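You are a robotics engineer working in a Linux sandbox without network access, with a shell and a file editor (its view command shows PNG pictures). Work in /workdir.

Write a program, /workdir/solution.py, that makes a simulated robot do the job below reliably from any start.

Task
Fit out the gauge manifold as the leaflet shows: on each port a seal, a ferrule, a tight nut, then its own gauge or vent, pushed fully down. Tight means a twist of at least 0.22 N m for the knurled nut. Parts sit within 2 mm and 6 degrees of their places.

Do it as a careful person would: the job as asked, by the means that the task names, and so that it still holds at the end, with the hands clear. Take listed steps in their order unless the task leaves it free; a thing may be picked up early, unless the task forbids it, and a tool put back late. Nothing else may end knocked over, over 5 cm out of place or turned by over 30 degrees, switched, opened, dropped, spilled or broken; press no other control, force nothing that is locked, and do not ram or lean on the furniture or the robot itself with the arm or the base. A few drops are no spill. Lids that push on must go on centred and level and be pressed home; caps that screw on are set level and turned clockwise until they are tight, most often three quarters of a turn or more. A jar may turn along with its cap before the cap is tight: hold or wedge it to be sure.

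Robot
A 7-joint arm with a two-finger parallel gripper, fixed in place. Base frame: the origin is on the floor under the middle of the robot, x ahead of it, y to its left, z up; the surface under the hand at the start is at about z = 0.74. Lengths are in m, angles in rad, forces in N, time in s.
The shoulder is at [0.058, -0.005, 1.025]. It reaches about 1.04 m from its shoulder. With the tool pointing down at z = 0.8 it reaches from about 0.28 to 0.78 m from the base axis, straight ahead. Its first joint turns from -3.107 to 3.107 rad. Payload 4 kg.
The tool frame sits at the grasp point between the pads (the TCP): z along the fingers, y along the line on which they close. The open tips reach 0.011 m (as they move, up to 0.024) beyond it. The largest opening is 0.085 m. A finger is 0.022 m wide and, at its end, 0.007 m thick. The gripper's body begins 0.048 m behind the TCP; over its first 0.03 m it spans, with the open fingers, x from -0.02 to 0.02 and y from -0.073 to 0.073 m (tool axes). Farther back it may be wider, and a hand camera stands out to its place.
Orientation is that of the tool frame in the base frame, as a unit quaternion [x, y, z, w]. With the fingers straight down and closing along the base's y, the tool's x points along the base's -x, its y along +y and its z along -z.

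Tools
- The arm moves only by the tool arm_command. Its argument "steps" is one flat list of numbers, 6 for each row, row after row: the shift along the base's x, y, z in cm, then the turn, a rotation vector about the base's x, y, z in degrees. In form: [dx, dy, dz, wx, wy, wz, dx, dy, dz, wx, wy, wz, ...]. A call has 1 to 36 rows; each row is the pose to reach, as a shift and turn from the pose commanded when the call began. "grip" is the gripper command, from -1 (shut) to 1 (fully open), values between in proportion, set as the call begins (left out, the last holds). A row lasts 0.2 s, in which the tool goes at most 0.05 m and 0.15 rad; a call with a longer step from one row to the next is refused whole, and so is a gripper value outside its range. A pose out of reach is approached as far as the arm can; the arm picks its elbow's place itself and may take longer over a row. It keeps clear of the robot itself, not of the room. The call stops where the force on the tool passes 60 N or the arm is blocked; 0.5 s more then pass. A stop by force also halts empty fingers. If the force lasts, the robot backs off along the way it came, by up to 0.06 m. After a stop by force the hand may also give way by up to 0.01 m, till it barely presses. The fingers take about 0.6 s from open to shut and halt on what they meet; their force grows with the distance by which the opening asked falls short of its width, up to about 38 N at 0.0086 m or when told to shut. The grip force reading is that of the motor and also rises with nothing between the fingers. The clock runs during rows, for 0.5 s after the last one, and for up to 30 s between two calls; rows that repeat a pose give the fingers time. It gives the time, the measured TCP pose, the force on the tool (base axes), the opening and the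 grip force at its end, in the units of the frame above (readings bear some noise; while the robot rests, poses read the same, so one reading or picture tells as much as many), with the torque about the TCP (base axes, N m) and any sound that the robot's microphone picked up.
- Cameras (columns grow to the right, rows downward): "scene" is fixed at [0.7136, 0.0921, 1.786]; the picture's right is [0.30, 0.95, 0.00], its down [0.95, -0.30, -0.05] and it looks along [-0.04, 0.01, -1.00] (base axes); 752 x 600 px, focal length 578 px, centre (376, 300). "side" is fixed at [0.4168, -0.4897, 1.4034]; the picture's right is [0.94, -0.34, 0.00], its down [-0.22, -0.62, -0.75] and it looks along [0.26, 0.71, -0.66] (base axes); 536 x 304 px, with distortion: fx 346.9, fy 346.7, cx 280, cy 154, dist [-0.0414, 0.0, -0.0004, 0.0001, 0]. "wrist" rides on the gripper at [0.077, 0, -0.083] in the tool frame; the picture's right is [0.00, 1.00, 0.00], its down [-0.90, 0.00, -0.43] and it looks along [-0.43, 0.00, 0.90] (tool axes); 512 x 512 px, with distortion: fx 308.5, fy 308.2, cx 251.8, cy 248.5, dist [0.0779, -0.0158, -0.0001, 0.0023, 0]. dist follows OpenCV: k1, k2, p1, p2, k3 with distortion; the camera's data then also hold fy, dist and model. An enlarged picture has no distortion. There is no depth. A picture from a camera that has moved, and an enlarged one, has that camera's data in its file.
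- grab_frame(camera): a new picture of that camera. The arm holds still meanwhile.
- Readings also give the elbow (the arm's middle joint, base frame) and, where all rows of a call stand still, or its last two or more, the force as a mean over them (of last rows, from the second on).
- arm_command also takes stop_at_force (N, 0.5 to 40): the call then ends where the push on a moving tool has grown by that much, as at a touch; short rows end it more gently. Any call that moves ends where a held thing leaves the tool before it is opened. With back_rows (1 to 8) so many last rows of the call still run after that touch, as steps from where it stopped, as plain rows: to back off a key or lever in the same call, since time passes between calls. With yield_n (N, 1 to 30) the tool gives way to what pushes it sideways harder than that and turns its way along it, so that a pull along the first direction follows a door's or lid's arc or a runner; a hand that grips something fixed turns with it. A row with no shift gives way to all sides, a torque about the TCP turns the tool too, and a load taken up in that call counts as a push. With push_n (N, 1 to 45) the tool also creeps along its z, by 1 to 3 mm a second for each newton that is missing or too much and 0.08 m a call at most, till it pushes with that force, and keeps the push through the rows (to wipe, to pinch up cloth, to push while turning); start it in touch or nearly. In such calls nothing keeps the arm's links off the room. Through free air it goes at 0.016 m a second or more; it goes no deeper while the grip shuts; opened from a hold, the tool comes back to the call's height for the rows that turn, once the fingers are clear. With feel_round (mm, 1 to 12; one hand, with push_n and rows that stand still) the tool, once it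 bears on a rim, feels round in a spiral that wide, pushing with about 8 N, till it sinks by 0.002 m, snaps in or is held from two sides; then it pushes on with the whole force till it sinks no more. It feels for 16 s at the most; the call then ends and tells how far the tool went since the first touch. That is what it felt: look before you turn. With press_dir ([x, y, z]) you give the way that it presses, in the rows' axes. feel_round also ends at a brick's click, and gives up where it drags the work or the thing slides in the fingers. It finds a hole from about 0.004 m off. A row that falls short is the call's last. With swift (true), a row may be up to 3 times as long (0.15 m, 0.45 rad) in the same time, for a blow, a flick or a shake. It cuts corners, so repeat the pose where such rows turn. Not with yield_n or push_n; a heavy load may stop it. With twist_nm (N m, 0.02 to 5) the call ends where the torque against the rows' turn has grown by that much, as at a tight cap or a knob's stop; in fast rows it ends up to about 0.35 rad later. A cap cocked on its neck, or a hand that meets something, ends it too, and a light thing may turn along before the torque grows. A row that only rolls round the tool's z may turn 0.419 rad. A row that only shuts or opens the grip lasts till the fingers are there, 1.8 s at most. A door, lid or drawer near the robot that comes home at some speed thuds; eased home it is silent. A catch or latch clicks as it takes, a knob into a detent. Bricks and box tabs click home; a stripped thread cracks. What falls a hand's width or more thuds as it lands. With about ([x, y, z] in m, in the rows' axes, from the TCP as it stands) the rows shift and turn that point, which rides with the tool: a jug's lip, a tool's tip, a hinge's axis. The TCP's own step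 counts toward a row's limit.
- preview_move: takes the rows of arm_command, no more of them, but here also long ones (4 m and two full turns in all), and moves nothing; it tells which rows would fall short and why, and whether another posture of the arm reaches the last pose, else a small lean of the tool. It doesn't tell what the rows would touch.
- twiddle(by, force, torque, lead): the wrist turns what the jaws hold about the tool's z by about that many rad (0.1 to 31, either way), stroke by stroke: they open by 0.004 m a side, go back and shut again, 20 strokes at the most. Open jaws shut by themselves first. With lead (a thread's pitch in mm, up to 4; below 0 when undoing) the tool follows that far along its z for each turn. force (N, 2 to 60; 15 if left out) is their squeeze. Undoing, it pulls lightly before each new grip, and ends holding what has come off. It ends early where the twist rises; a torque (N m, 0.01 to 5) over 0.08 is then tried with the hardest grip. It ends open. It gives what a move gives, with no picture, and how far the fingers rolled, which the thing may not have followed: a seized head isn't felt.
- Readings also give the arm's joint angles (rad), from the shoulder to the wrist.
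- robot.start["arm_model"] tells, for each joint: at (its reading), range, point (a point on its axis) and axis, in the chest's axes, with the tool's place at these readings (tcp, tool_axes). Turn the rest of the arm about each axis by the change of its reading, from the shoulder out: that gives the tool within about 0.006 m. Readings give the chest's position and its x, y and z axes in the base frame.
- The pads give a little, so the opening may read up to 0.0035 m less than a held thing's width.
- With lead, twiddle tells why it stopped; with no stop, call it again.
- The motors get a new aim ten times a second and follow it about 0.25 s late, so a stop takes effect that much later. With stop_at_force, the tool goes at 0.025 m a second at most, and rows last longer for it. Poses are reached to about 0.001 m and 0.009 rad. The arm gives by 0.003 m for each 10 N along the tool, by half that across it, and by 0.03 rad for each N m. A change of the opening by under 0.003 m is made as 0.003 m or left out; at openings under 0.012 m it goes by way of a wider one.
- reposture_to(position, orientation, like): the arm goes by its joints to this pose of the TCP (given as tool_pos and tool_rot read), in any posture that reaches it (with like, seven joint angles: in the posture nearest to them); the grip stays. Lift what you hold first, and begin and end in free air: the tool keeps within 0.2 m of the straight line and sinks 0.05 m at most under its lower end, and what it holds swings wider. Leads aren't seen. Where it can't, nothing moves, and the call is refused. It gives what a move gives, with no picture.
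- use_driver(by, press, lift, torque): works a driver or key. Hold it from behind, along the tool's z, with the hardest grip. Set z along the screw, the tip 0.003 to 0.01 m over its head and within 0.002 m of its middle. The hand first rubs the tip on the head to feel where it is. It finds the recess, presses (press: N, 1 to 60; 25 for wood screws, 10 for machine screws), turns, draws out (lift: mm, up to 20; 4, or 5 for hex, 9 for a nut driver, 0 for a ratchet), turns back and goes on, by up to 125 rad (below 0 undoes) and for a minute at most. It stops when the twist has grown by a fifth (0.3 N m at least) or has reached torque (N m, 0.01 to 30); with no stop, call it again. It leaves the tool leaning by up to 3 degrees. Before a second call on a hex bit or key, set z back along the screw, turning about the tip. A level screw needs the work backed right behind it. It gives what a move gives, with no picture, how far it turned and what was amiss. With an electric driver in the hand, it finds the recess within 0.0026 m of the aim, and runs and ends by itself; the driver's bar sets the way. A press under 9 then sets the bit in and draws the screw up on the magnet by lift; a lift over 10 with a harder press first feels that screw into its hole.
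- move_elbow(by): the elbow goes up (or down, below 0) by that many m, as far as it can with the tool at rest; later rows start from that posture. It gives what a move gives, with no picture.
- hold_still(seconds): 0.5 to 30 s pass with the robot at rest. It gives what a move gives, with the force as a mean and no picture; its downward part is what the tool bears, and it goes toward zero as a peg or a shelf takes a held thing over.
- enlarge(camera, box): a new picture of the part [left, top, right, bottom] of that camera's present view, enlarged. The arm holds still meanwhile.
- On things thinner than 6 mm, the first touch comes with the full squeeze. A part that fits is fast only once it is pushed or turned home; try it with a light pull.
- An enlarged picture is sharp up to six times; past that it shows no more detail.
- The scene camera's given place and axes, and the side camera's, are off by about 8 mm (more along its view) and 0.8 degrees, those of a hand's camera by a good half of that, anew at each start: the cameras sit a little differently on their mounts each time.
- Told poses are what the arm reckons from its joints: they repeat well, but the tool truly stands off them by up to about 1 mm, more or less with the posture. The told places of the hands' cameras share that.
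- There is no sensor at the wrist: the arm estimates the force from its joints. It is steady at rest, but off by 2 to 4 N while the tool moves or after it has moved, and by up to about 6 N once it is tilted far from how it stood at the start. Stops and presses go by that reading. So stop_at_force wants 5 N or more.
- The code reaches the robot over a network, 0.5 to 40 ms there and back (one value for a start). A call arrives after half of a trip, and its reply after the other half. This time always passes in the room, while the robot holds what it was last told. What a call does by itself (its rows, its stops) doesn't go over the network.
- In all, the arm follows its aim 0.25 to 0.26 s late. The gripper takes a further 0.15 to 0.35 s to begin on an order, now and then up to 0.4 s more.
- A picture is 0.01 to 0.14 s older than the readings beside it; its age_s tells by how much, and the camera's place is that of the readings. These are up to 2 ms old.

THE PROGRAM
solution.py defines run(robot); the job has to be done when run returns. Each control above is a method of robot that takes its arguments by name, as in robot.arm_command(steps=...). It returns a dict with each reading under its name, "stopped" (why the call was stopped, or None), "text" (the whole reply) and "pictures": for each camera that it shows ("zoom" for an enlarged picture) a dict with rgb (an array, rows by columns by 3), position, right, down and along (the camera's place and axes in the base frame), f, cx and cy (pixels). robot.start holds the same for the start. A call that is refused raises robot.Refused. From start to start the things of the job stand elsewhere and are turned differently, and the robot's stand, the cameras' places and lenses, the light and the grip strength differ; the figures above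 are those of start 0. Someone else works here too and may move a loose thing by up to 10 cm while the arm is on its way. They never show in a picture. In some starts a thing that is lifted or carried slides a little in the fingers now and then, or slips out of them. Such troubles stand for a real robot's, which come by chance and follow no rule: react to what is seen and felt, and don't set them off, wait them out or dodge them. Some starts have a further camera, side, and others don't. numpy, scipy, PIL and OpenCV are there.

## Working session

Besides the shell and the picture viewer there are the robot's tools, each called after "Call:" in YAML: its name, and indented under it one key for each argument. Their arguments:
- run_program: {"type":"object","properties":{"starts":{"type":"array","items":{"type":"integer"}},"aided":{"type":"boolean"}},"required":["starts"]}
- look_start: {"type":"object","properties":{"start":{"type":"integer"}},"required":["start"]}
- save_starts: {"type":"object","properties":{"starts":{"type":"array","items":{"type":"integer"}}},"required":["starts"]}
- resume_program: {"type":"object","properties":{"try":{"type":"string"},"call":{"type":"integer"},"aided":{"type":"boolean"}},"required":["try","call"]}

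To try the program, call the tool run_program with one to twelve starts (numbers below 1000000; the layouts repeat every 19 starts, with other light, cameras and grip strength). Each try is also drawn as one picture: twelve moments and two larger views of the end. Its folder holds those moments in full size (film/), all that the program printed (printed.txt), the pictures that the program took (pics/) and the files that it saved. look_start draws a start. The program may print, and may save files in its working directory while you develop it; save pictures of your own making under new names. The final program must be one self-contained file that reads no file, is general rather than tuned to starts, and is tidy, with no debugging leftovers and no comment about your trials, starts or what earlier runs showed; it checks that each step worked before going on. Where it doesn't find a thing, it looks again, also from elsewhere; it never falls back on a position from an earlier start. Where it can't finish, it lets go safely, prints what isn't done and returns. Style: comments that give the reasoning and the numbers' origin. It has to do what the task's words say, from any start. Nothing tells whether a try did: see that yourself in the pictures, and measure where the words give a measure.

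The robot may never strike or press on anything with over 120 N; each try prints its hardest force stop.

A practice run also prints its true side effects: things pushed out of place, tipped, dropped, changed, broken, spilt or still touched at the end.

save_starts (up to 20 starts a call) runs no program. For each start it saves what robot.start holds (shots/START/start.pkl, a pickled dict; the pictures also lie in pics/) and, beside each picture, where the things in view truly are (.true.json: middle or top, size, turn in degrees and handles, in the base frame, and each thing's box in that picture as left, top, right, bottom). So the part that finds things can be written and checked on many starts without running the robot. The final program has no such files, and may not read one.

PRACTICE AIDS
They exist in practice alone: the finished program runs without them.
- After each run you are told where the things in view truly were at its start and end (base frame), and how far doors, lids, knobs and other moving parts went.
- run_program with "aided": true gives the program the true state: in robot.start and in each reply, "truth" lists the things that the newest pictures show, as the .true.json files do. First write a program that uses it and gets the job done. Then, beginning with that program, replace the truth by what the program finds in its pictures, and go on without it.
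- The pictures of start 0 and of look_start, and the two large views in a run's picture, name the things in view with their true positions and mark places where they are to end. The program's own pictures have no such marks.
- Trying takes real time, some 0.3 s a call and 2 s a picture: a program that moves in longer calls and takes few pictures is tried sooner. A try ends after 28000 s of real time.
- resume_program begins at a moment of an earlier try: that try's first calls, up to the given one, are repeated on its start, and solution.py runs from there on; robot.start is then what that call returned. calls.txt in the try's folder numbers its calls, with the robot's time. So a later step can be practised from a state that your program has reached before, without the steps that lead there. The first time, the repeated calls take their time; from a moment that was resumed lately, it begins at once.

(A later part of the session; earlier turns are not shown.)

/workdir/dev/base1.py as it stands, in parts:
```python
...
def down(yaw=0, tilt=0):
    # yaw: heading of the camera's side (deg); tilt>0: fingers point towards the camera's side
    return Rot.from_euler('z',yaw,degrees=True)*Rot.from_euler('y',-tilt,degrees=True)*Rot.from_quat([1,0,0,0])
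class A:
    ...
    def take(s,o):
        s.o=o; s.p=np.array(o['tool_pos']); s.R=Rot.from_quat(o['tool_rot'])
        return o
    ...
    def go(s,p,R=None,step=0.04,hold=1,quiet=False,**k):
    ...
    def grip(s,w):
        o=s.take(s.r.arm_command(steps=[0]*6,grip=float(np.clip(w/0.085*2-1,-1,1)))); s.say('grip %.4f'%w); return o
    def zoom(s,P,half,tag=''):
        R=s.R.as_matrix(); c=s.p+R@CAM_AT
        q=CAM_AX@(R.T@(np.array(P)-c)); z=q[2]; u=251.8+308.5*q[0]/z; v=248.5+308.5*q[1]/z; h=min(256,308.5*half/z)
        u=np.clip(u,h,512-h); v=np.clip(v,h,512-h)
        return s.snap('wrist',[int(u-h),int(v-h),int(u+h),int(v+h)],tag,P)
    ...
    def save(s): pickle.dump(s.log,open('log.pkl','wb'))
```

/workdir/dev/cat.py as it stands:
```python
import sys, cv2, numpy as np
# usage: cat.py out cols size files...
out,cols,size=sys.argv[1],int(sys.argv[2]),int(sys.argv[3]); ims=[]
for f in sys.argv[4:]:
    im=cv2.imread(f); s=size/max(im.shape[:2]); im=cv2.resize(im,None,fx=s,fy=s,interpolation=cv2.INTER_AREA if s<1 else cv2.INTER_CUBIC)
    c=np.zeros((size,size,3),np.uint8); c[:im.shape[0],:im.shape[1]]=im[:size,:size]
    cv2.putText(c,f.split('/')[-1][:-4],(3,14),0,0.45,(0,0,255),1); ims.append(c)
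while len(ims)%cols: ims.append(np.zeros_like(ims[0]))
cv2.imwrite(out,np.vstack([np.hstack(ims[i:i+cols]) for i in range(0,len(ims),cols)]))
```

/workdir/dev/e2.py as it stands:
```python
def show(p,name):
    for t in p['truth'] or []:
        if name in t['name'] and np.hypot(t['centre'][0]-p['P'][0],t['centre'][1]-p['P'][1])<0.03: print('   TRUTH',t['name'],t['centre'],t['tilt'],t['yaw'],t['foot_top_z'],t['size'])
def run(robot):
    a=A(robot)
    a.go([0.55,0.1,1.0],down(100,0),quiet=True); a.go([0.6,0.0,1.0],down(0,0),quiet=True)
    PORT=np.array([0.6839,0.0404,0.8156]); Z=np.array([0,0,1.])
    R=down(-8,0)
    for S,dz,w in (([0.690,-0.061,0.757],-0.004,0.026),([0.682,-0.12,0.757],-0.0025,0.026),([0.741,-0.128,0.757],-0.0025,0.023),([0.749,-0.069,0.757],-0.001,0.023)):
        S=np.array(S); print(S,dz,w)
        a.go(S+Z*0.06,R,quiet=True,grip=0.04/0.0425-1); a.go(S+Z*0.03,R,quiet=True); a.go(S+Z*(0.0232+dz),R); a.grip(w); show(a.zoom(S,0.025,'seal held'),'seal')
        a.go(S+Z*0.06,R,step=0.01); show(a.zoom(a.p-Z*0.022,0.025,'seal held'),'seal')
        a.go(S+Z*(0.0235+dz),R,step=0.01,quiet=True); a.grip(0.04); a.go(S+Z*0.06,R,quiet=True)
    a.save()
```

```bash
cd /workdir; R=$(ls -d runs/* | tail -1); cut -c1-130 $R/printed.txt; python3 dev/cat.py v/a.png 4 400 $(ls $R/pics/*zoom.png)
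```

```text
[ 0.69  -0.061  0.757] -0.004 0.026
go [ 0.69   -0.061   0.7762] [0.6898, -0.0609, 0.7766] F [-0.1, 0.2, -1.7] M [0.16, 0.11, 0.07] w 0.0403 0.1 q [-0.115, 1.03, -0.0
grip 0.0260 [0.6898, -0.0609, 0.7766] F [0.1, 0.4, -1.4] M [0.14, 0.13, 0.07] w 0.0269 0.7 q [-0.115, 1.03, -0.044, 1.061, 0.049, 
   TRUTH rubber seal [0.69, -0.062, 0.757] 0 -98.0 [0.755, 0.759] [0.028, 0.028, 0.004]
go [ 0.69  -0.061  0.817] [0.6904, -0.0608, 0.8172] F [-1.1, 1.0, -4.1] M [0.06, -0.16, -0.02] w 0.0264 0.0 q [-0.119, 0.977, -0.0
   TRUTH rubber seal [0.69, -0.062, 0.757] 0 -98.0 [0.755, 0.759] [0.028, 0.028, 0.004]
grip 0.0400 [0.6898, -0.0608, 0.7759] F [-0.3, 0.0, -1.6] M [0.14, 0.16, 0.08] w 0.0403 0.1 q [-0.117, 1.03, -0.044, 1.066, 0.042,
[ 0.682 -0.12   0.757] -0.0025 0.026
go [ 0.682  -0.12    0.7777] [0.6822, -0.1206, 0.7783] F [-0.4, 1.3, -0.9] M [0.03, 0.02, 0.02] w 0.0403 0.0 q [-0.227, 1.03, -0.0
grip 0.0260 [0.6822, -0.1206, 0.7783] F [-0.5, 1.5, -0.8] M [0.01, 0.01, 0.02] w 0.0269 0.9 q [-0.227, 1.03, -0.075, 1.056, 0.073,
   TRUTH rubber seal [0.682, -0.122, 0.757] 0 -98.0 [0.755, 0.759] [0.028, 0.028, 0.004]
go [ 0.682 -0.12   0.817] [0.6824, -0.1193, 0.8166] F [-0.6, 0.5, -2.2] M [0.18, 0.04, -0.1] w 0.0264 0.2 q [-0.223, 0.984, -0.075
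   TRUTH rubber seal [0.682, -0.121, 0.757] 0 -98.0 [0.755, 0.759] [0.028, 0.028, 0.004]
grip 0.0400 [0.6812, -0.1203, 0.7776] F [1.3, 1.3, -0.2] M [-0.04, 0.4, -0.14] w 0.0403 0.2 q [-0.225, 1.028, -0.072, 1.065, 0.07,
[ 0.741 -0.128  0.757] -0.0025 0.023
go [ 0.741  -0.128   0.7777] [0.7408, -0.1277, 0.7793] F [-0.3, 0.7, -2.2] M [-0.09, 0.02, -0.06] w 0.0403 0.1 q [-0.204, 1.197, -
grip 0.0230 [0.7411, -0.1275, 0.7784] F [0.3, 1.2, -0.5] M [-0.08, 0.11, -0.08] w 0.0232 0.0 q [-0.202, 1.197, -0.058, 0.668, 0.05
   TRUTH rubber seal [0.741, -0.133, 0.758] 29 -100.0 [0.749, 0.767] [0.028, 0.028, 0.004]
go [ 0.741 -0.128  0.817] [0.741, -0.128, 0.8175] F [-0.1, -0.6, -1.3] M [0.21, 0.16, -0.09] w 0.0232 0.0 q [-0.201, 1.159, -0.058
   TRUTH rubber seal [0.741, -0.132, 0.757] 0 -100.0 [0.755, 0.759] [0.028, 0.028, 0.004]
grip 0.0400 [0.7411, -0.1284, 0.7777] F [-0.8, 2.1, 0.1] M [-0.16, 0.03, 0.01] w 0.04 0.0 q [-0.208, 1.204, -0.059, 0.656, 0.052, 
[ 0.749 -0.069  0.757] -0.001 0.023
go [ 0.749  -0.069   0.7792] [0.7486, -0.069, 0.7803] F [1.7, -1.4, 0.4] M [0.31, 0.17, -0.07] w 0.04 0.1 q [-0.113, 1.194, -0.047
grip 0.0230 [0.7486, -0.0691, 0.7794] F [-0.4, 0.4, 0.5] M [0.12, 0.03, -0.11] w 0.0232 0.1 q [-0.113, 1.196, -0.047, 0.67, 0.051,
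   TRUTH rubber seal [0.75, -0.065, 0.758] 28 -98.0 [0.75, 0.766] [0.028, 0.028, 0.004]
go [ 0.749 -0.069  0.817] [0.7488, -0.0685, 0.8174] F [1.2, 1.7, -1.5] M [-0.14, 0.34, -0.08] w 0.0232 0.1 q [-0.117, 1.154, -0.05
   TRUTH rubber seal [0.75, -0.066, 0.757] 0 -98.0 [0.755, 0.759] [0.028, 0.028, 0.004]
grip 0.0400 [0.7493, -0.0697, 0.7799] F [0.9, -0.7, -1.5] M [0.29, 0.26, 0.07] w 0.04 0.1 q [-0.113, 1.197, -0.045, 0.661, 0.047, 
```

View /workdir/v/a.png

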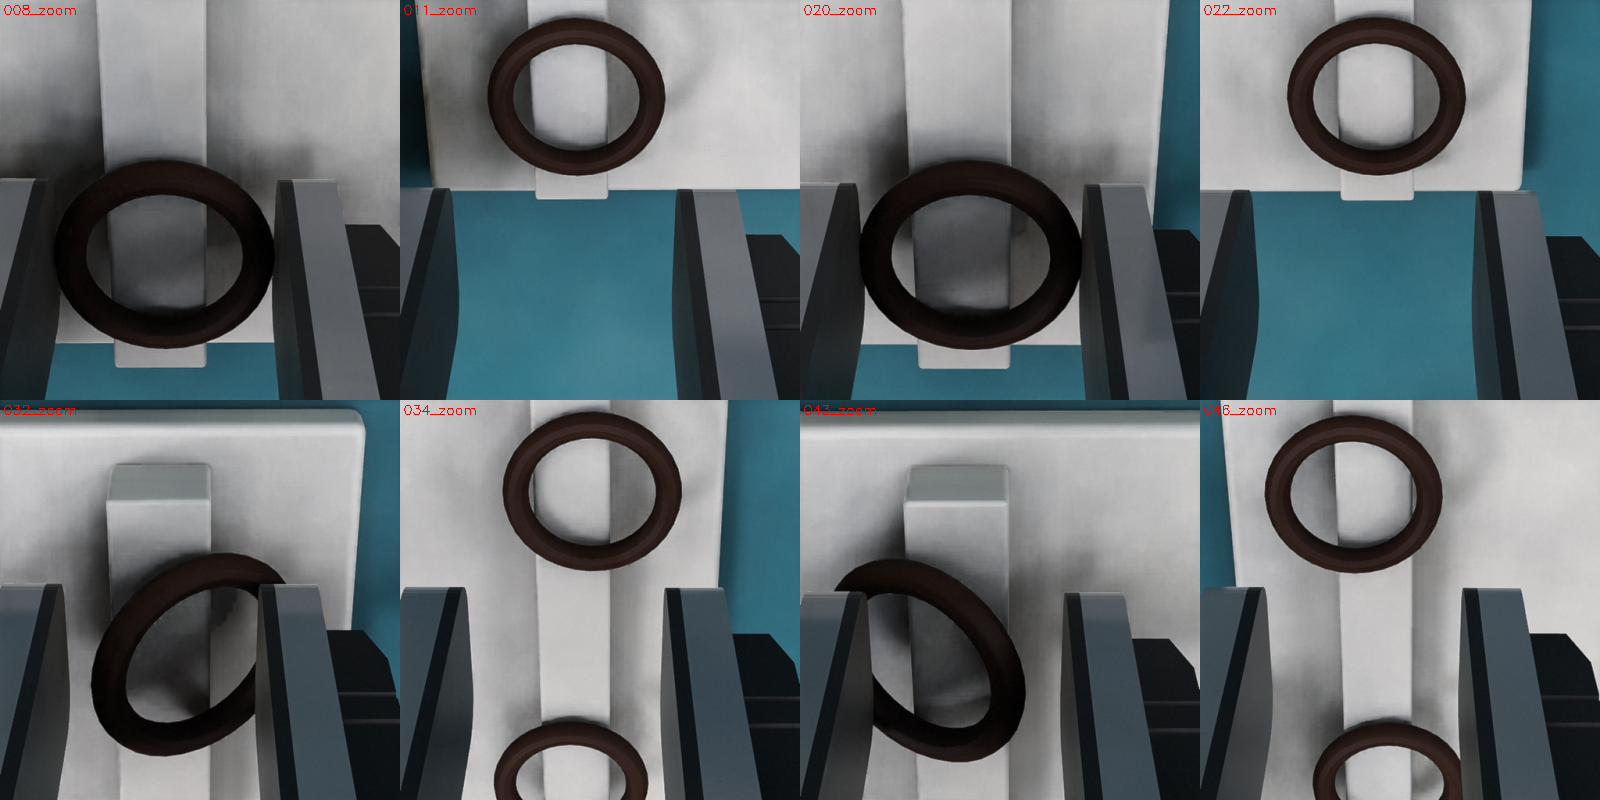

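```bash
cd /workdir; sed -i 's/for S,dz,w in .*/for S,dz,w in (([0.690,-0.061,0.757],-0.004,0.024),([0.682,-0.12,0.757],-0.004,0.020),([0.741,-0.128,0.757],-0.007,0.0245),([0.749,-0.069,0.757],-0.007,0.015)):/' dev/e2.py; cat dev/base1.py dev/e2.py > solution.py
```

```text
(no output)
```

Call:
run_program:
  starts: [0]
  aided: true

```text
start 0: the program ran to its end; ended at 47 s after 42 calls; force stops 0; side effects: none; picture: runs/007_start0/film.png
truly, at the start (base frame, m): rubber seal middle [0.741, -0.128, 0.757], turned -98.0 degrees; brass ferrule middle [0.728, 0.135, 0.745], turned 113.0 degrees; thermal gauge middle [0.585, 0.206, 0.794], turned 79.0 degrees; rubber seal middle [0.749, -0.069, 0.757], turned -98.0 degrees; brass ferrule middle [0.511, 0.061, 0.745], turned -15.0 degrees; thermocouple gauge middle [0.634, 0.291, 0.793], turned 178.0 degrees; rubber seal middle [0.682, -0.12, 0.757], turned -98.0 degrees; brass ferrule middle [0.571, 0.437, 0.745], turned 134.0 degrees; cold cathode gauge middle [0.795, 0.562, 0.795], turned -150.0 degrees; rubber seal middle [0.69, -0.061, 0.757], turned -98.0 degrees; brass ferrule middle [0.554, 0.274, 0.745], turned 85.0 degrees; vent fitting middle [0.812, 0.394, 0.786], turned 4.0 degrees; knurled nut middle [0.581, 0.083, 0.749], turned 25.0 degrees; knurled nut middle [0.777, 0.028, 0.749], turned -146.0 degrees; knurled nut middle [0.786, 0.149, 0.749], turned -101.0 degrees; knurled nut middle [0.575, -0.137, 0.749], turned -13.0 degrees
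truly, at the end (base frame, m): rubber seal middle [0.739, -0.136, 0.756], turned -102.0 degrees; brass ferrule middle [0.728, 0.135, 0.745], turned 113.0 degrees; thermal gauge middle [0.585, 0.206, 0.794], turned 79.0 degrees; rubber seal middle [0.75, -0.07, 0.757], turned -97.0 degrees; brass ferrule middle [0.511, 0.061, 0.745], turned -15.0 degrees; thermocouple gauge middle [0.634, 0.291, 0.793], turned 178.0 degrees; rubber seal middle [0.681, -0.121, 0.757], turned -97.0 degrees; brass ferrule middle [0.571, 0.437, 0.745], turned 134.0 degrees; cold cathode gauge middle [0.795, 0.562, 0.795], turned -150.0 degrees; rubber seal middle [0.689, -0.062, 0.757], turned -98.0 degrees; brass ferrule middle [0.554, 0.274, 0.745], turned 85.0 degrees; vent fitting middle [0.812, 0.394, 0.786], turned 4.0 degrees; knurled nut middle [0.581, 0.083, 0.749], turned 25.0 degrees; knurled nut middle [0.777, 0.028, 0.749], turned -146.0 degrees; knurled nut middle [0.786, 0.149, 0.749], turned -101.0 degrees; knurled nut middle [0.575, -0.137, 0.749], turned -13.0 degrees
.045, 1.065, -0.065] 
[ 0.682 -0.12   0.757] -0.004 0.02
go [ 0.682  -0.12    0.7762] [0.6822, -0.1195, 0.7765] F [-0.8, 0.1, -1.9] M [0.07, -0.04, 0.08] w 0.0408 0.0 q [-0.215, 1.03, -0.047, 1.061, 0.038, 1.051, 0.026] 
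grip 0.0200 [0.6824, -0.1196, 0.7768] F [-0.9, 0.1, -1.4] M [0.06, -0.06, 0.08] w 0.02 0.7 q [-0.215, 1.03, -0.047, 1.061, 0.04, 1.051, 0.028] 
   TRUTH rubber seal [0.682, -0.12, 0.757] 0 -98.0 [0.755, 0.759] [0.028, 0.028, 0.004]
go [ 0.682 -0.12   0.817] [0.6821, -0.1204, 0.8168] F [-0.7, -0.2, -0.8] M [0.16, 0.05, -0.01] w 0.02 1.6 q [-0.211, 0.977, -0.044, 1.035, 0.044, 1.127, 0.031] 
   TRUTH rubber seal [0.682, -0.121, 0.797] 0 -97.0 [0.795, 0.799] [0.028, 0.028, 0.004]
grip 0.0400 [0.6817, -0.1201, 0.7763] F [-0.1, 1.0, -0.5] M [-0.06, 0.08, -0.12] w 0.04 0.2 q [-0.209, 1.03, -0.042, 1.063, 0.044, 1.049, 0.031] 
[ 0.741 -0.128  0.757] -0.007 0.0245
go [ 0.741  -0.128   0.7732] [0.7413, -0.128, 0.7731] F [0.4, 1.6, -1.2] M [-0.02, 0.1, -0.07] w 0.04 0.1 q [-0.199, 1.203, -0.035, 0.672, 0.03, 1.264, 0.044] 
grip 0.0245 [0.7414, -0.1278, 0.7731] F [-0.3, 1.2, -1.6] M [0.03, 0.0, -0.06] w 0.0256 0.4 q [-0.199, 1.203, -0.035, 0.672, 0.03, 1.264, 0.044] 
   TRUTH rubber seal [0.741, -0.129, 0.757] 0 -98.0 [0.755, 0.759] [0.028, 0.028, 0.004]
go [ 0.741 -0.128  0.817] [0.7409, -0.1282, 0.8174] F [-1.4, 1.6, -1.2] M [-0.03, -0.21, -0.18] w 0.0253 0.2 q [-0.194, 1.155, -0.028, 0.634, 0.031, 1.349, 0.033] 
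   TRUTH rubber seal [0.74, -0.129, 0.757] 0 -98.0 [0.755, 0.759] [0.028, 0.028, 0.004]
grip 0.0400 [0.7404, -0.1278, 0.7725] F [0.7, 1.0, -0.8] M [0.02, 0.15, -0.11] w 0.04 0.0 q [-0.199, 1.203, -0.031, 0.674, 0.026, 1.264, 0.037] 
[ 0.749 -0.069  0.757] -0.007 0.015
go [ 0.749  -0.069   0.7732] [0.7491, -0.0698, 0.7729] F [0.6, 0.9, -0.9] M [0.03, 0.24, -0.16] w 0.04 0.1 q [-0.108, 1.208, -0.021, 0.66, 0.023, 1.278, -0.051] 
grip 0.0150 [0.7491, -0.0698, 0.7728] F [0.1, 0.8, -1.1] M [0.06, 0.08, -0.15] w 0.0163 4.1 q [-0.108, 1.208, -0.021, 0.66, 0.023, 1.278, -0.051] 
   TRUTH rubber seal [0.749, -0.071, 0.757] 0 -97.0 [0.755, 0.759] [0.028, 0.028, 0.004]
go [ 0.749 -0.069  0.817] [0.7487, -0.0678, 0.8177] F [0.3, 1.0, 0.1] M [0.0, 0.16, -0.11] w 0.0163 3.6 q [-0.11, 1.15, -0.026, 0.644, 0.021, 1.342, -0.04] 
   TRUTH rubber seal [0.749, -0.069, 0.802] 1 -97.0 [0.8, 0.804] [0.028, 0.028, 0.004]
grip 0.0400 [0.7493, -0.0694, 0.7729] F [-1.0, 1.7, 0.1] M [-0.2, 0.03, 0.1] w 0.04 0.0 q [-0.105, 1.204, -0.019, 0.667, 0.023, 1.271, -0.051]
```

```bash
cd /workdir; R=$(ls -d runs/* | tail -1); python3 dev/cat.py v/a.png 4 400 $(ls $R/pics/*zoom.png); head -7 $R/printed.txt | cut -c1-130
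```

```text
[ 0.69  -0.061  0.757] -0.004 0.024
go [ 0.69   -0.061   0.7762] [0.6902, -0.0609, 0.7772] F [0.6, 0.6, -2.2] M [0.14, 0.29, 0.0] w 0.0403 0.0 q [-0.119, 1.026, -0.04
grip 0.0240 [0.6902, -0.0609, 0.7773] F [1.2, 0.6, -2.4] M [0.16, 0.39, 0.02] w 0.024 0.8 q [-0.119, 1.026, -0.047, 1.065, 0.044, 
   TRUTH rubber seal [0.69, -0.062, 0.757] 0 -98.0 [0.755, 0.759] [0.028, 0.028, 0.004]
go [ 0.69  -0.061  0.817] [0.6895, -0.0611, 0.8174] F [1.2, -0.3, -1.2] M [0.19, 0.28, -0.12] w 0.0237 0.1 q [-0.12, 0.974, -0.047
   TRUTH rubber seal [0.689, -0.062, 0.757] 0 -98.0 [0.755, 0.759] [0.028, 0.028, 0.004]
grip 0.0400 [0.6909, -0.0616, 0.7806] F [-0.1, -0.1, -0.4] M [0.07, 0.11, -0.13] w 0.0408 0.1 q [-0.115, 1.028, -0.042, 1.052, 0.0
```

View /workdir/v/a.png

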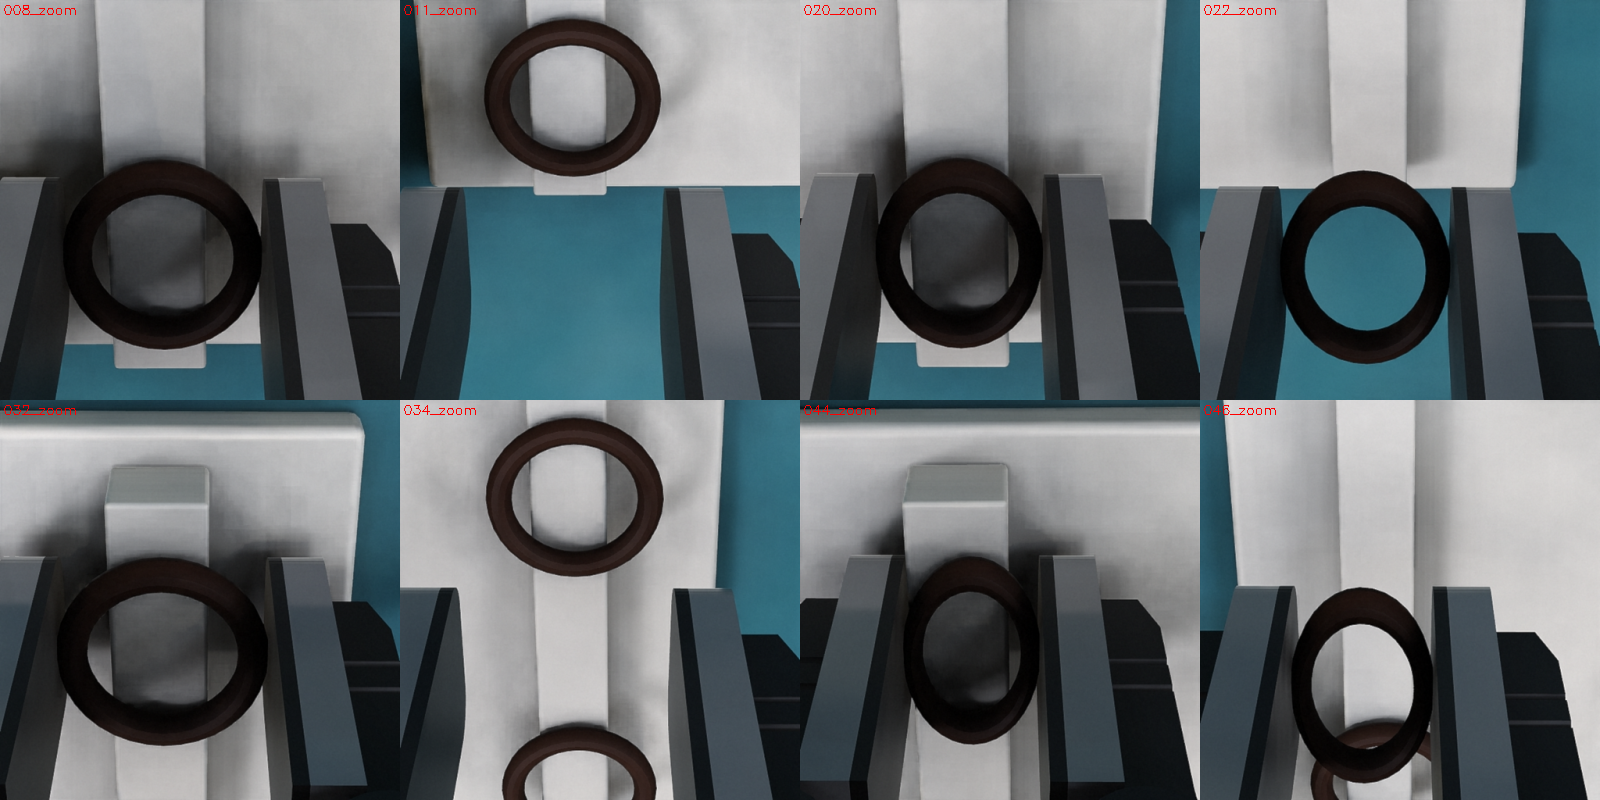

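```bash
cd /workdir; cat > dev/e2.py <<'E'
def show(p,name=''):
    for t in p['truth'] or []:
        if name in t['name'] and np.hypot(t['centre'][0]-p['P'][0],t['centre'][1]-p['P'][1])<0.03: print('   TRUTH',t['name'],t['centre'],t['tilt'],t['yaw'],t['foot_top_z'])
def run(robot):
    a=A(robot)
    a.go([0.55,0.1,1.0],down(100,0),quiet=True); a.go([0.6,0.0,1.0],down(0,0),quiet=True)
    PORT=np.array([0.6839,0.0404,0.8156]); Z=np.array([0,0,1.])
    R=down(-8,0)
    S=np.array([0.690,-0.0615,0.757])
    a.go(S+Z*0.06,R,quiet=True,grip=0.04/0.0425-1); a.go(S+Z*0.03,R,quiet=True); a.go(S+Z*(0.0232-0.004),R); a.grip(0.019)
    a.go(S+Z*0.13,R,quiet=True); show(a.zoom(a.p-Z*0.02,0.03,'seal held'),'seal')
    R=down(0,0)
    a.go(PORT+Z*0.07,R,quiet=True); show(a.zoom(PORT+Z*0.025,0.05,'seal over port'),'seal')
    a.go(PORT+Z*0.03,R,quiet=True); a.go(PORT+Z*0.024,R); show(a.zoom(PORT,0.03,'seal on port'),'seal')
    a.grip(0.034); show(a.zoom(PORT,0.03,'seal released'),'seal')
    a.go(PORT+Z*0.07,R,quiet=True); show(a.zoom(PORT,0.03,'seal in port'),'seal')
    S=np.array([0.511,0.061,0.745])
    a.go(S+Z*0.14,R,quiet=True,grip=0.04/0.0425-1);a.go(S+Z*0.07,R,quiet=True); a.zoom(S,0.03,'ferrule'); a.go(S+Z*0.03,R,quiet=True); a.go(S+Z*(0.0232-0.001),R); a.grip(0.022)
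    a.go(S+Z*0.14,R,quiet=True); show(a.zoom(a.p-Z*0.02,0.03,'ferrule held'))
    a.go(PORT+Z*0.07,R,quiet=True); show(a.zoom(PORT+Z*0.025,0.05,'ferrule over port'))
    a.go(PORT+Z*0.032,R); show(a.zoom(PORT,0.03,'ferrule on port'))
    a.go(PORT+Z*0.018,R,step=0.001,stop_at_force=5,hold=0); show(a.zoom(PORT,0.03,'ferrule on port'))
    a.grip(0.036); a.go(PORT+Z*0.07,R,quiet=True); show(a.zoom(PORT,0.03,'ferrule in port'))
    S=np.array([0.581,0.083,0.749])
    a.go(S+Z*0.14,R,quiet=True,grip=0.053/0.0425-1);a.go(S+Z*0.07,R,quiet=True); a.zoom(S,0.03,'nut'); a.go(S+Z*0.04,R,quiet=True); a.go(S+Z*(0.022-0.006),R); a.grip(0.03)
    a.go(S+Z*0.14,R,quiet=True); show(a.zoom(a.p-Z*0.016,0.035,'nut held'))
    a.go(PORT+Z*0.07,R,quiet=True); show(a.zoom(PORT+Z*0.025,0.05,'nut over port'))
    a.go(PORT+Z*0.035,R); show(a.zoom(PORT,0.035,'nut on port'))
    a.go(PORT+Z*0.010,R,step=0.001,stop_at_force=5,hold=0); show(a.zoom(PORT,0.035,'nut on port'))
    for i in range(3):
        o=a.take(robot.twiddle(by=6.0,force=20,torque=0.3,lead=1.5)); print(o['text']); show(a.zoom(PORT,0.035,'nut on port'))
    a.save()
E
cat dev/base1.py dev/e2.py > solution.py
```

```text
(no output)
```

Call:
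run_program:
  starts: [0]
  aided: true

```text
start 0: the program ran to its end; ended at 133 s after 54 calls; force stops 0; side effects: none; picture: runs/008_start0/film.png
truly, at the start (base frame, m): rubber seal middle [0.741, -0.128, 0.757], turned -98.0 degrees; brass ferrule middle [0.728, 0.135, 0.745], turned 113.0 degrees; thermal gauge middle [0.585, 0.206, 0.794], turned 79.0 degrees; rubber seal middle [0.749, -0.069, 0.757], turned -98.0 degrees; brass ferrule middle [0.511, 0.061, 0.745], turned -15.0 degrees; thermocouple gauge middle [0.634, 0.291, 0.793], turned 178.0 degrees; rubber seal middle [0.682, -0.12, 0.757], turned -98.0 degrees; brass ferrule middle [0.571, 0.437, 0.745], turned 134.0 degrees; cold cathode gauge middle [0.795, 0.562, 0.795], turned -150.0 degrees; rubber seal middle [0.69, -0.061, 0.757], turned -98.0 degrees; brass ferrule middle [0.554, 0.274, 0.745], turned 85.0 degrees; vent fitting middle [0.812, 0.394, 0.786], turned 4.0 degrees; knurled nut middle [0.581, 0.083, 0.749], turned 25.0 degrees; knurled nut middle [0.777, 0.028, 0.749], turned -146.0 degrees; knurled nut middle [0.786, 0.149, 0.749], turned -101.0 degrees; knurled nut middle [0.575, -0.137, 0.749], turned -13.0 degrees
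truly, at the end (base frame, m): rubber seal middle [0.741, -0.129, 0.757], turned -98.0 degrees; brass ferrule middle [0.728, 0.135, 0.745], turned 113.0 degrees; thermal gauge middle [0.585, 0.206, 0.794], turned 79.0 degrees; rubber seal middle [0.749, -0.069, 0.757], turned -98.0 degrees; brass ferrule middle [0.685, 0.04, 0.818], turned -15.0 degrees; thermocouple gauge middle [0.634, 0.291, 0.793], turned 178.0 degrees; rubber seal middle [0.682, -0.121, 0.757], turned -98.0 degrees; brass ferrule middle [0.571, 0.437, 0.745], turned 134.0 degrees; cold cathode gauge middle [0.795, 0.562, 0.795], turned -150.0 degrees; rubber seal middle [0.685, 0.04, 0.811], turned -96.0 degrees; brass ferrule middle [0.554, 0.274, 0.745], turned 85.0 degrees; vent fitting middle [0.812, 0.394, 0.786], turned 4.0 degrees; knurled nut middle [0.685, 0.04, 0.818], turned 73.0 degrees; knurled nut middle [0.777, 0.028, 0.749], turned -146.0 degrees; knurled nut middle [0.786, 0.149, 0.749], turned -101.0 degrees; knurled nut middle [0.575, -0.137, 0.749], turned -13.0 degrees
.0 [0.809, 0.813]
   TRUTH knurled nut [0.685, 0.04, 0.836] 0 26.0 [0.827, 0.845]
go [0.6839 0.0404 0.8256] [0.6843, 0.0408, 0.8371] F [0.3, 1.0, -0.3] M [0.06, 0.16, 0.07] w 0.0408 38.1 q [0.04, 0.935, -0.059, 1.058, 0.059, 1.148, -0.099] stopped in row 19: the force on the tool changed by as much as was asked; the commanded pose now lies on the row's line, as far along as the tool got
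   TRUTH brass ferrule [0.685, 0.04, 0.818] 0 -15.0 [0.813, 0.823]
   TRUTH rubber seal [0.685, 0.04, 0.811] 0 -96.0 [0.809, 0.813]
   TRUTH knurled nut [0.685, 0.04, 0.822] 0 25.0 [0.813, 0.831]
time_s: 69.5
tool_pos: [0.685, 0.0406, 0.8356]
tool_rot: [-0.141, 0.99, 0.002, -0.001]
ft_force: [1.3, 0.5, -0.7]
mean force: [1.36, 0.53, -0.79]
moment: [0.07, 0.33, -0.11]
width: 0.0611
gripper_force: 0.0
joint angles: [0.311, 0.986, 0.592, 1.065, -0.52, 1.23, -2.625]
elbow: [0.3979, 0.1019, 1.2538]
chest position: [0.0001, -0.0001, 1.0248]
chest axes: [[1.0, 0.0, 0.0], [0.0, 1.0, 0.0], [0.0, 0.0, 1.0]]
fingers rolled: 6.004
strokes: 3
   TRUTH brass ferrule [0.685, 0.04, 0.818] 0 -15.0 [0.813, 0.823]
   TRUTH rubber seal [0.685, 0.04, 0.811] 0 -96.0 [0.809, 0.813]
   TRUTH knurled nut [0.685, 0.04, 0.821] 0 41.0 [0.812, 0.83]
time_s: 101.4
tool_pos: [0.6847, 0.0406, 0.8355]
tool_rot: [-0.279, 0.96, 0.003, 0.003]
ft_force: [0.2, -0.1, 0.5]
mean force: [0.14, -0.12, 0.37]
moment: [0.13, 0.26, -0.11]
width: 0.0611
gripper_force: 0.1
joint angles: [0.293, 0.972, 0.543, 1.077, -0.483, 1.206, -2.358]
elbow: [0.3961, 0.095, 1.2589]
chest position: [0.0001, -0.0001, 1.0248]
chest axes: [[1.0, 0.0, 0.0], [0.0, 1.0, 0.0], [0.0, 0.0, 1.0]]
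fingers rolled: 6.004
strokes: 3
   TRUTH brass ferrule [0.685, 0.04, 0.818] 0 -15.0 [0.813, 0.823]
   TRUTH rubber seal [0.685, 0.04, 0.811] 0 -96.0 [0.809, 0.813]
   TRUTH knurled nut [0.685, 0.04, 0.819] 0 58.0 [0.81, 0.828]
time_s: 133.1
tool_pos: [0.6842, 0.0405, 0.834]
tool_rot: [-0.407, 0.914, 0.002, 0.002]
ft_force: [0.2, 2.1, -0.6]
mean force: [0.11, 1.54, -1.37]
moment: [-0.26, 0.11, -0.13]
width: 0.0611
gripper_force: 0.0
joint angles: [0.272, 0.965, 0.49, 1.077, -0.436, 1.192, -2.11]
elbow: [0.3962, 0.088, 1.262]
chest position: [0.0001, -0.0001, 1.0248]
chest axes: [[1.0, 0.0, 0.0], [0.0, 1.0, 0.0], [0.0, 0.0, 1.0]]
fingers rolled: 6.004
strokes: 3
   TRUTH brass ferrule [0.685, 0.04, 0.818] 0 -15.0 [0.813, 0.823]
   TRUTH rubber seal [0.685, 0.04, 0.811] 0 -96.0 [0.809, 0.813]
   TRUTH knurled nut [0.685, 0.04, 0.818] 0 73.0 [0.809, 0.827]
```

```bash
cd /workdir; R=$(ls -d runs/* | tail -1); python3 dev/cat.py v/a.png 5 320 $(ls $R/pics/*zoom.png); grep -v -e '^chest' -e '^elbow' $R/printed.txt | sed 's/ q \[[^]]*\]//' | cut -c1-250 | head -50; cat $R/calls.txt | tail -12
```

```text
go [ 0.69   -0.0615  0.7762] [0.6898, -0.0614, 0.7765] F [0.7, 0.7, -2.0] M [0.15, 0.28, 0.01] w 0.0403 0.1 
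grip 0.0190 [0.6898, -0.0613, 0.7766] F [0.4, 0.7, -2.2] M [0.15, 0.21, -0.01] w 0.0184 2.3 
   TRUTH rubber seal [0.69, -0.062, 0.868] 3 -98.0 [0.865, 0.871]
   TRUTH rubber seal [0.683, 0.04, 0.866] 3 -90.0 [0.863, 0.869]
go [0.6839 0.0404 0.8396] [0.6842, 0.0404, 0.84] F [-0.1, 0.3, -1.6] M [0.05, 0.22, -0.03] w 0.0184 2.4 
   TRUTH rubber seal [0.684, 0.039, 0.821] 3 -90.0 [0.818, 0.823]
grip 0.0340 [0.6843, 0.0403, 0.841] F [-1.7, 0.5, -2.5] M [0.0, -0.02, -0.01] w 0.0339 0.1 
   TRUTH rubber seal [0.685, 0.039, 0.811] 0 -95.0 [0.808, 0.813]
   TRUTH rubber seal [0.685, 0.039, 0.811] 0 -95.0 [0.809, 0.813]
go [0.511  0.061  0.7672] [0.5113, 0.0612, 0.7671] F [-0.2, 0.8, 0.7] M [0.04, 0.04, 0.04] w 0.04 0.0 
grip 0.0220 [0.5113, 0.0612, 0.7671] F [-0.3, 1.0, 0.8] M [0.01, 0.02, 0.04] w 0.0269 18.4 
   TRUTH brass ferrule [0.51, 0.06, 0.864] 0 -15.0 [0.859, 0.869]
   TRUTH brass ferrule [0.682, 0.04, 0.863] 0 -15.0 [0.858, 0.868]
   TRUTH rubber seal [0.685, 0.039, 0.811] 0 -95.0 [0.809, 0.813]
go [0.6839 0.0404 0.8476] [0.6839, 0.04, 0.8473] F [-0.8, -1.0, 0.1] M [0.21, -0.05, 0.06] w 0.0269 18.5 
   TRUTH brass ferrule [0.683, 0.039, 0.826] 0 -16.0 [0.82, 0.831]
   TRUTH rubber seal [0.685, 0.039, 0.811] 0 -95.0 [0.809, 0.813]
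go [0.6839 0.0404 0.8336] [0.6851, 0.0406, 0.8417] F [1.1, 1.0, 1.3] M [0.07, 0.18, -0.07] w 0.0269 18.3 stopped in row 10: the force on the tool changed by as much as was asked; the commanded pose now lies on the row's line, as far along as the tool
   TRUTH brass ferrule [0.684, 0.04, 0.82] 1 -15.0 [0.815, 0.825]
   TRUTH rubber seal [0.685, 0.039, 0.811] 0 -95.0 [0.809, 0.813]
grip 0.0360 [0.684, 0.0411, 0.8416] F [1.4, 0.9, -0.6] M [0.0, 0.16, 0.05] w 0.036 0.0 
   TRUTH brass ferrule [0.685, 0.04, 0.818] 0 -15.0 [0.813, 0.823]
   TRUTH rubber seal [0.685, 0.04, 0.811] 0 -96.0 [0.809, 0.813]
go [0.581 0.083 0.765] [0.5805, 0.0827, 0.7643] F [0.8, 0.8, -2.0] M [0.08, 0.14, -0.07] w 0.0531 0.1 
grip 0.0300 [0.5804, 0.0827, 0.7642] F [-0.2, 0.7, -1.2] M [0.13, 0.04, -0.01] w 0.0408 37.7 
   TRUTH knurled nut [0.582, 0.082, 0.874] 0 25.0 [0.865, 0.883]
   TRUTH brass ferrule [0.685, 0.04, 0.818] 0 -15.0 [0.813, 0.823]
   TRUTH rubber seal [0.685, 0.04, 0.811] 0 -96.0 [0.809, 0.813]
   TRUTH knurled nut [0.684, 0.039, 0.87] 1 25.0 [0.86, 0.879]
go [0.6839 0.0404 0.8506] [0.684, 0.041, 0.8507] F [0.0, 1.5, -2.8] M [-0.07, 0.23, -0.02] w 0.0408 37.6 
   TRUTH brass ferrule [0.685, 0.04, 0.818] 0 -15.0 [0.813, 0.823]
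   TRUTH rubber seal [0.685, 0.04, 0.811] 0 -96.0 [0.809, 0.813]
   TRUTH knurled nut [0.685, 0.04, 0.836] 0 26.0 [0.827, 0.845]
go [0.6839 0.0404 0.8256] [0.6843, 0.0408, 0.8371] F [0.3, 1.0, -0.3] M [0.06, 0.16, 0.07] w 0.0408 38.1 stopped in row 19: the force on the tool changed by as much as was asked; the commanded pose now lies on the row's line, as far along as the tool
   TRUTH brass ferrule [0.685, 0.04, 0.818] 0 -15.0 [0.813, 0.823]
   TRUTH rubber seal [0.685, 0.04, 0.811] 0 -96.0 [0.809, 0.813]
   TRUTH knurled nut [0.685, 0.04, 0.822] 0 25.0 [0.813, 0.831]
time_s: 69.5
tool_pos: [0.685, 0.0406, 0.8356]
tool_rot: [-0.141, 0.99, 0.002, -0.001]
ft_force: [1.3, 0.5, -0.7]
mean force: [1.36, 0.53, -0.79]
moment: [0.07, 0.33, -0.11]
width: 0.0611
gripper_force: 0.0
joint angles: [0.311, 0.986, 0.592, 1.065, -0.52, 1.23, -2.625]
fingers rolled: 6.004
strokes: 3
   TRUTH brass ferrule [0.685, 0.04, 0.818] 0 -15.0 [0.813, 0.823]
   TRUTH rubber seal [0.685, 0.04, 0.811] 0 -96.0 [0.809, 0.813]
43 41.6 s arm_command
44 41.6 s enlarge
45 42.8 s arm_command
46 42.8 s enlarge
47 47.0 s arm_command
48 47.0 s enlarge
49 69.5 s twiddle
50 69.5 s enlarge
51 101.4 s twiddle
52 101.4 s enlarge
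53 133.1 s twiddle
54 133.1 s enlarge
```

View /workdir/v/a.png

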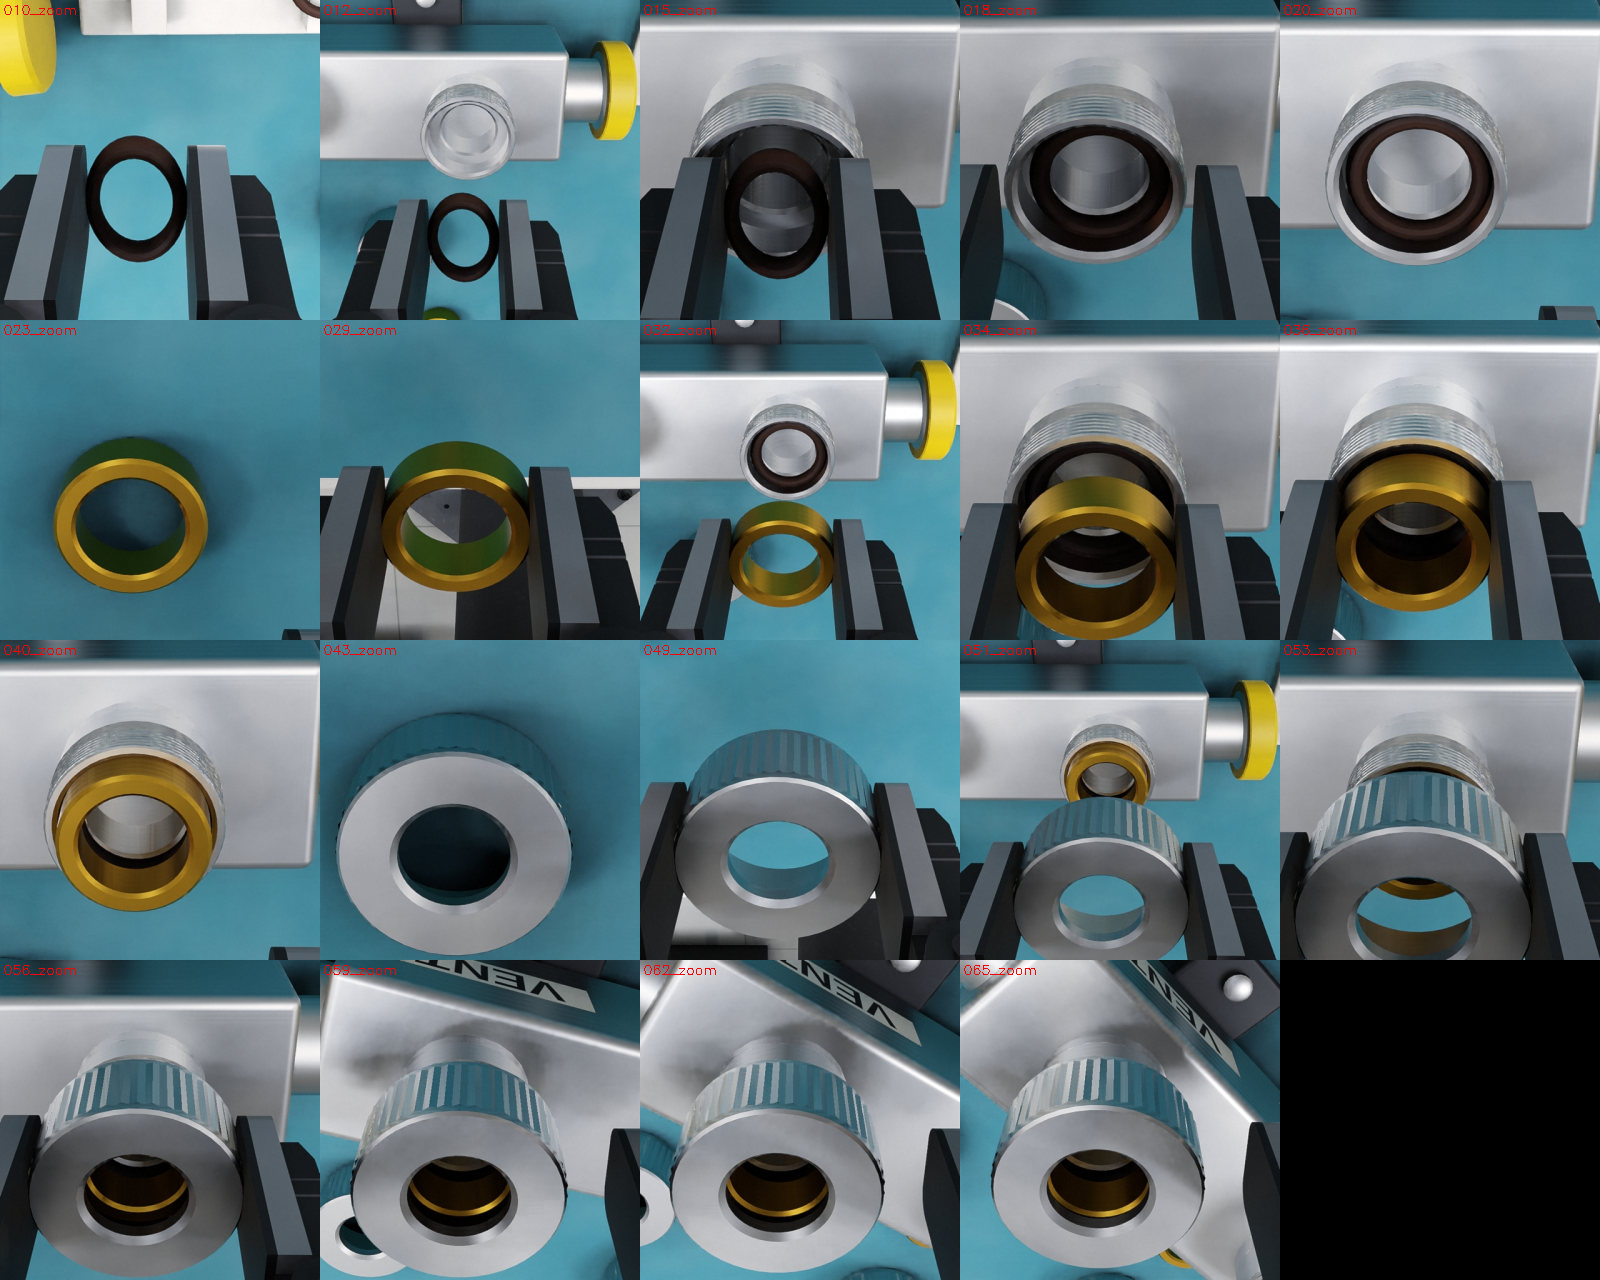

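```bash
cd /workdir; cat > dev/e3.py <<'E'
def show(o,name='nut'):
    for t in o.get('truth') or []:
        if name in t['name'] and np.hypot(t['centre'][0]-0.685,t['centre'][1]-0.04)<0.03: print('   TRUTH',t['name'],t['centre'],t['tilt'],t['yaw'],t['foot_top_z'])
def extra(o): print('  ',[l for l in o['text'].split('\n') if l.split(':')[0] not in ('time_s','tool_pos','tool_rot','ft_force','moment','width','gripper_force','joint angles','elbow','chest position','chest axes')],o['time_s'])
def run(robot):
    print(robot.start.keys())
    robot.start=robot.hold_still(seconds=0.5)
    a=A(robot)
    PORT=np.array([0.6845,0.0404,0.8156]); Z=np.array([0,0,1.])
    P=PORT+Z*0.0175
    a.go(P,down(-60,0)); a.go(P,down(45,0)); a.grip(0.0)
    for k in range(2):
        for i in range(6):
            o=a.take(robot.arm_command(steps=[x for j in range(1,6) for x in (0,0,-0.001*j,0,0,-4*j)])); print(k,i,o['moment'],o['ft_force'],o['tool_pos'],round(np.degrees(np.arctan2(a.R.as_matrix()[1,0],a.R.as_matrix()[0,0])),1)); extra(o)
            show(a.zoom(PORT,0.03))
        a.grip(0.05); a.go(P,down(45,0)); a.grip(0.0)
    a.save()
E
cat dev/base1.py dev/e3.py > solution.py
```

```text
(no output)
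```

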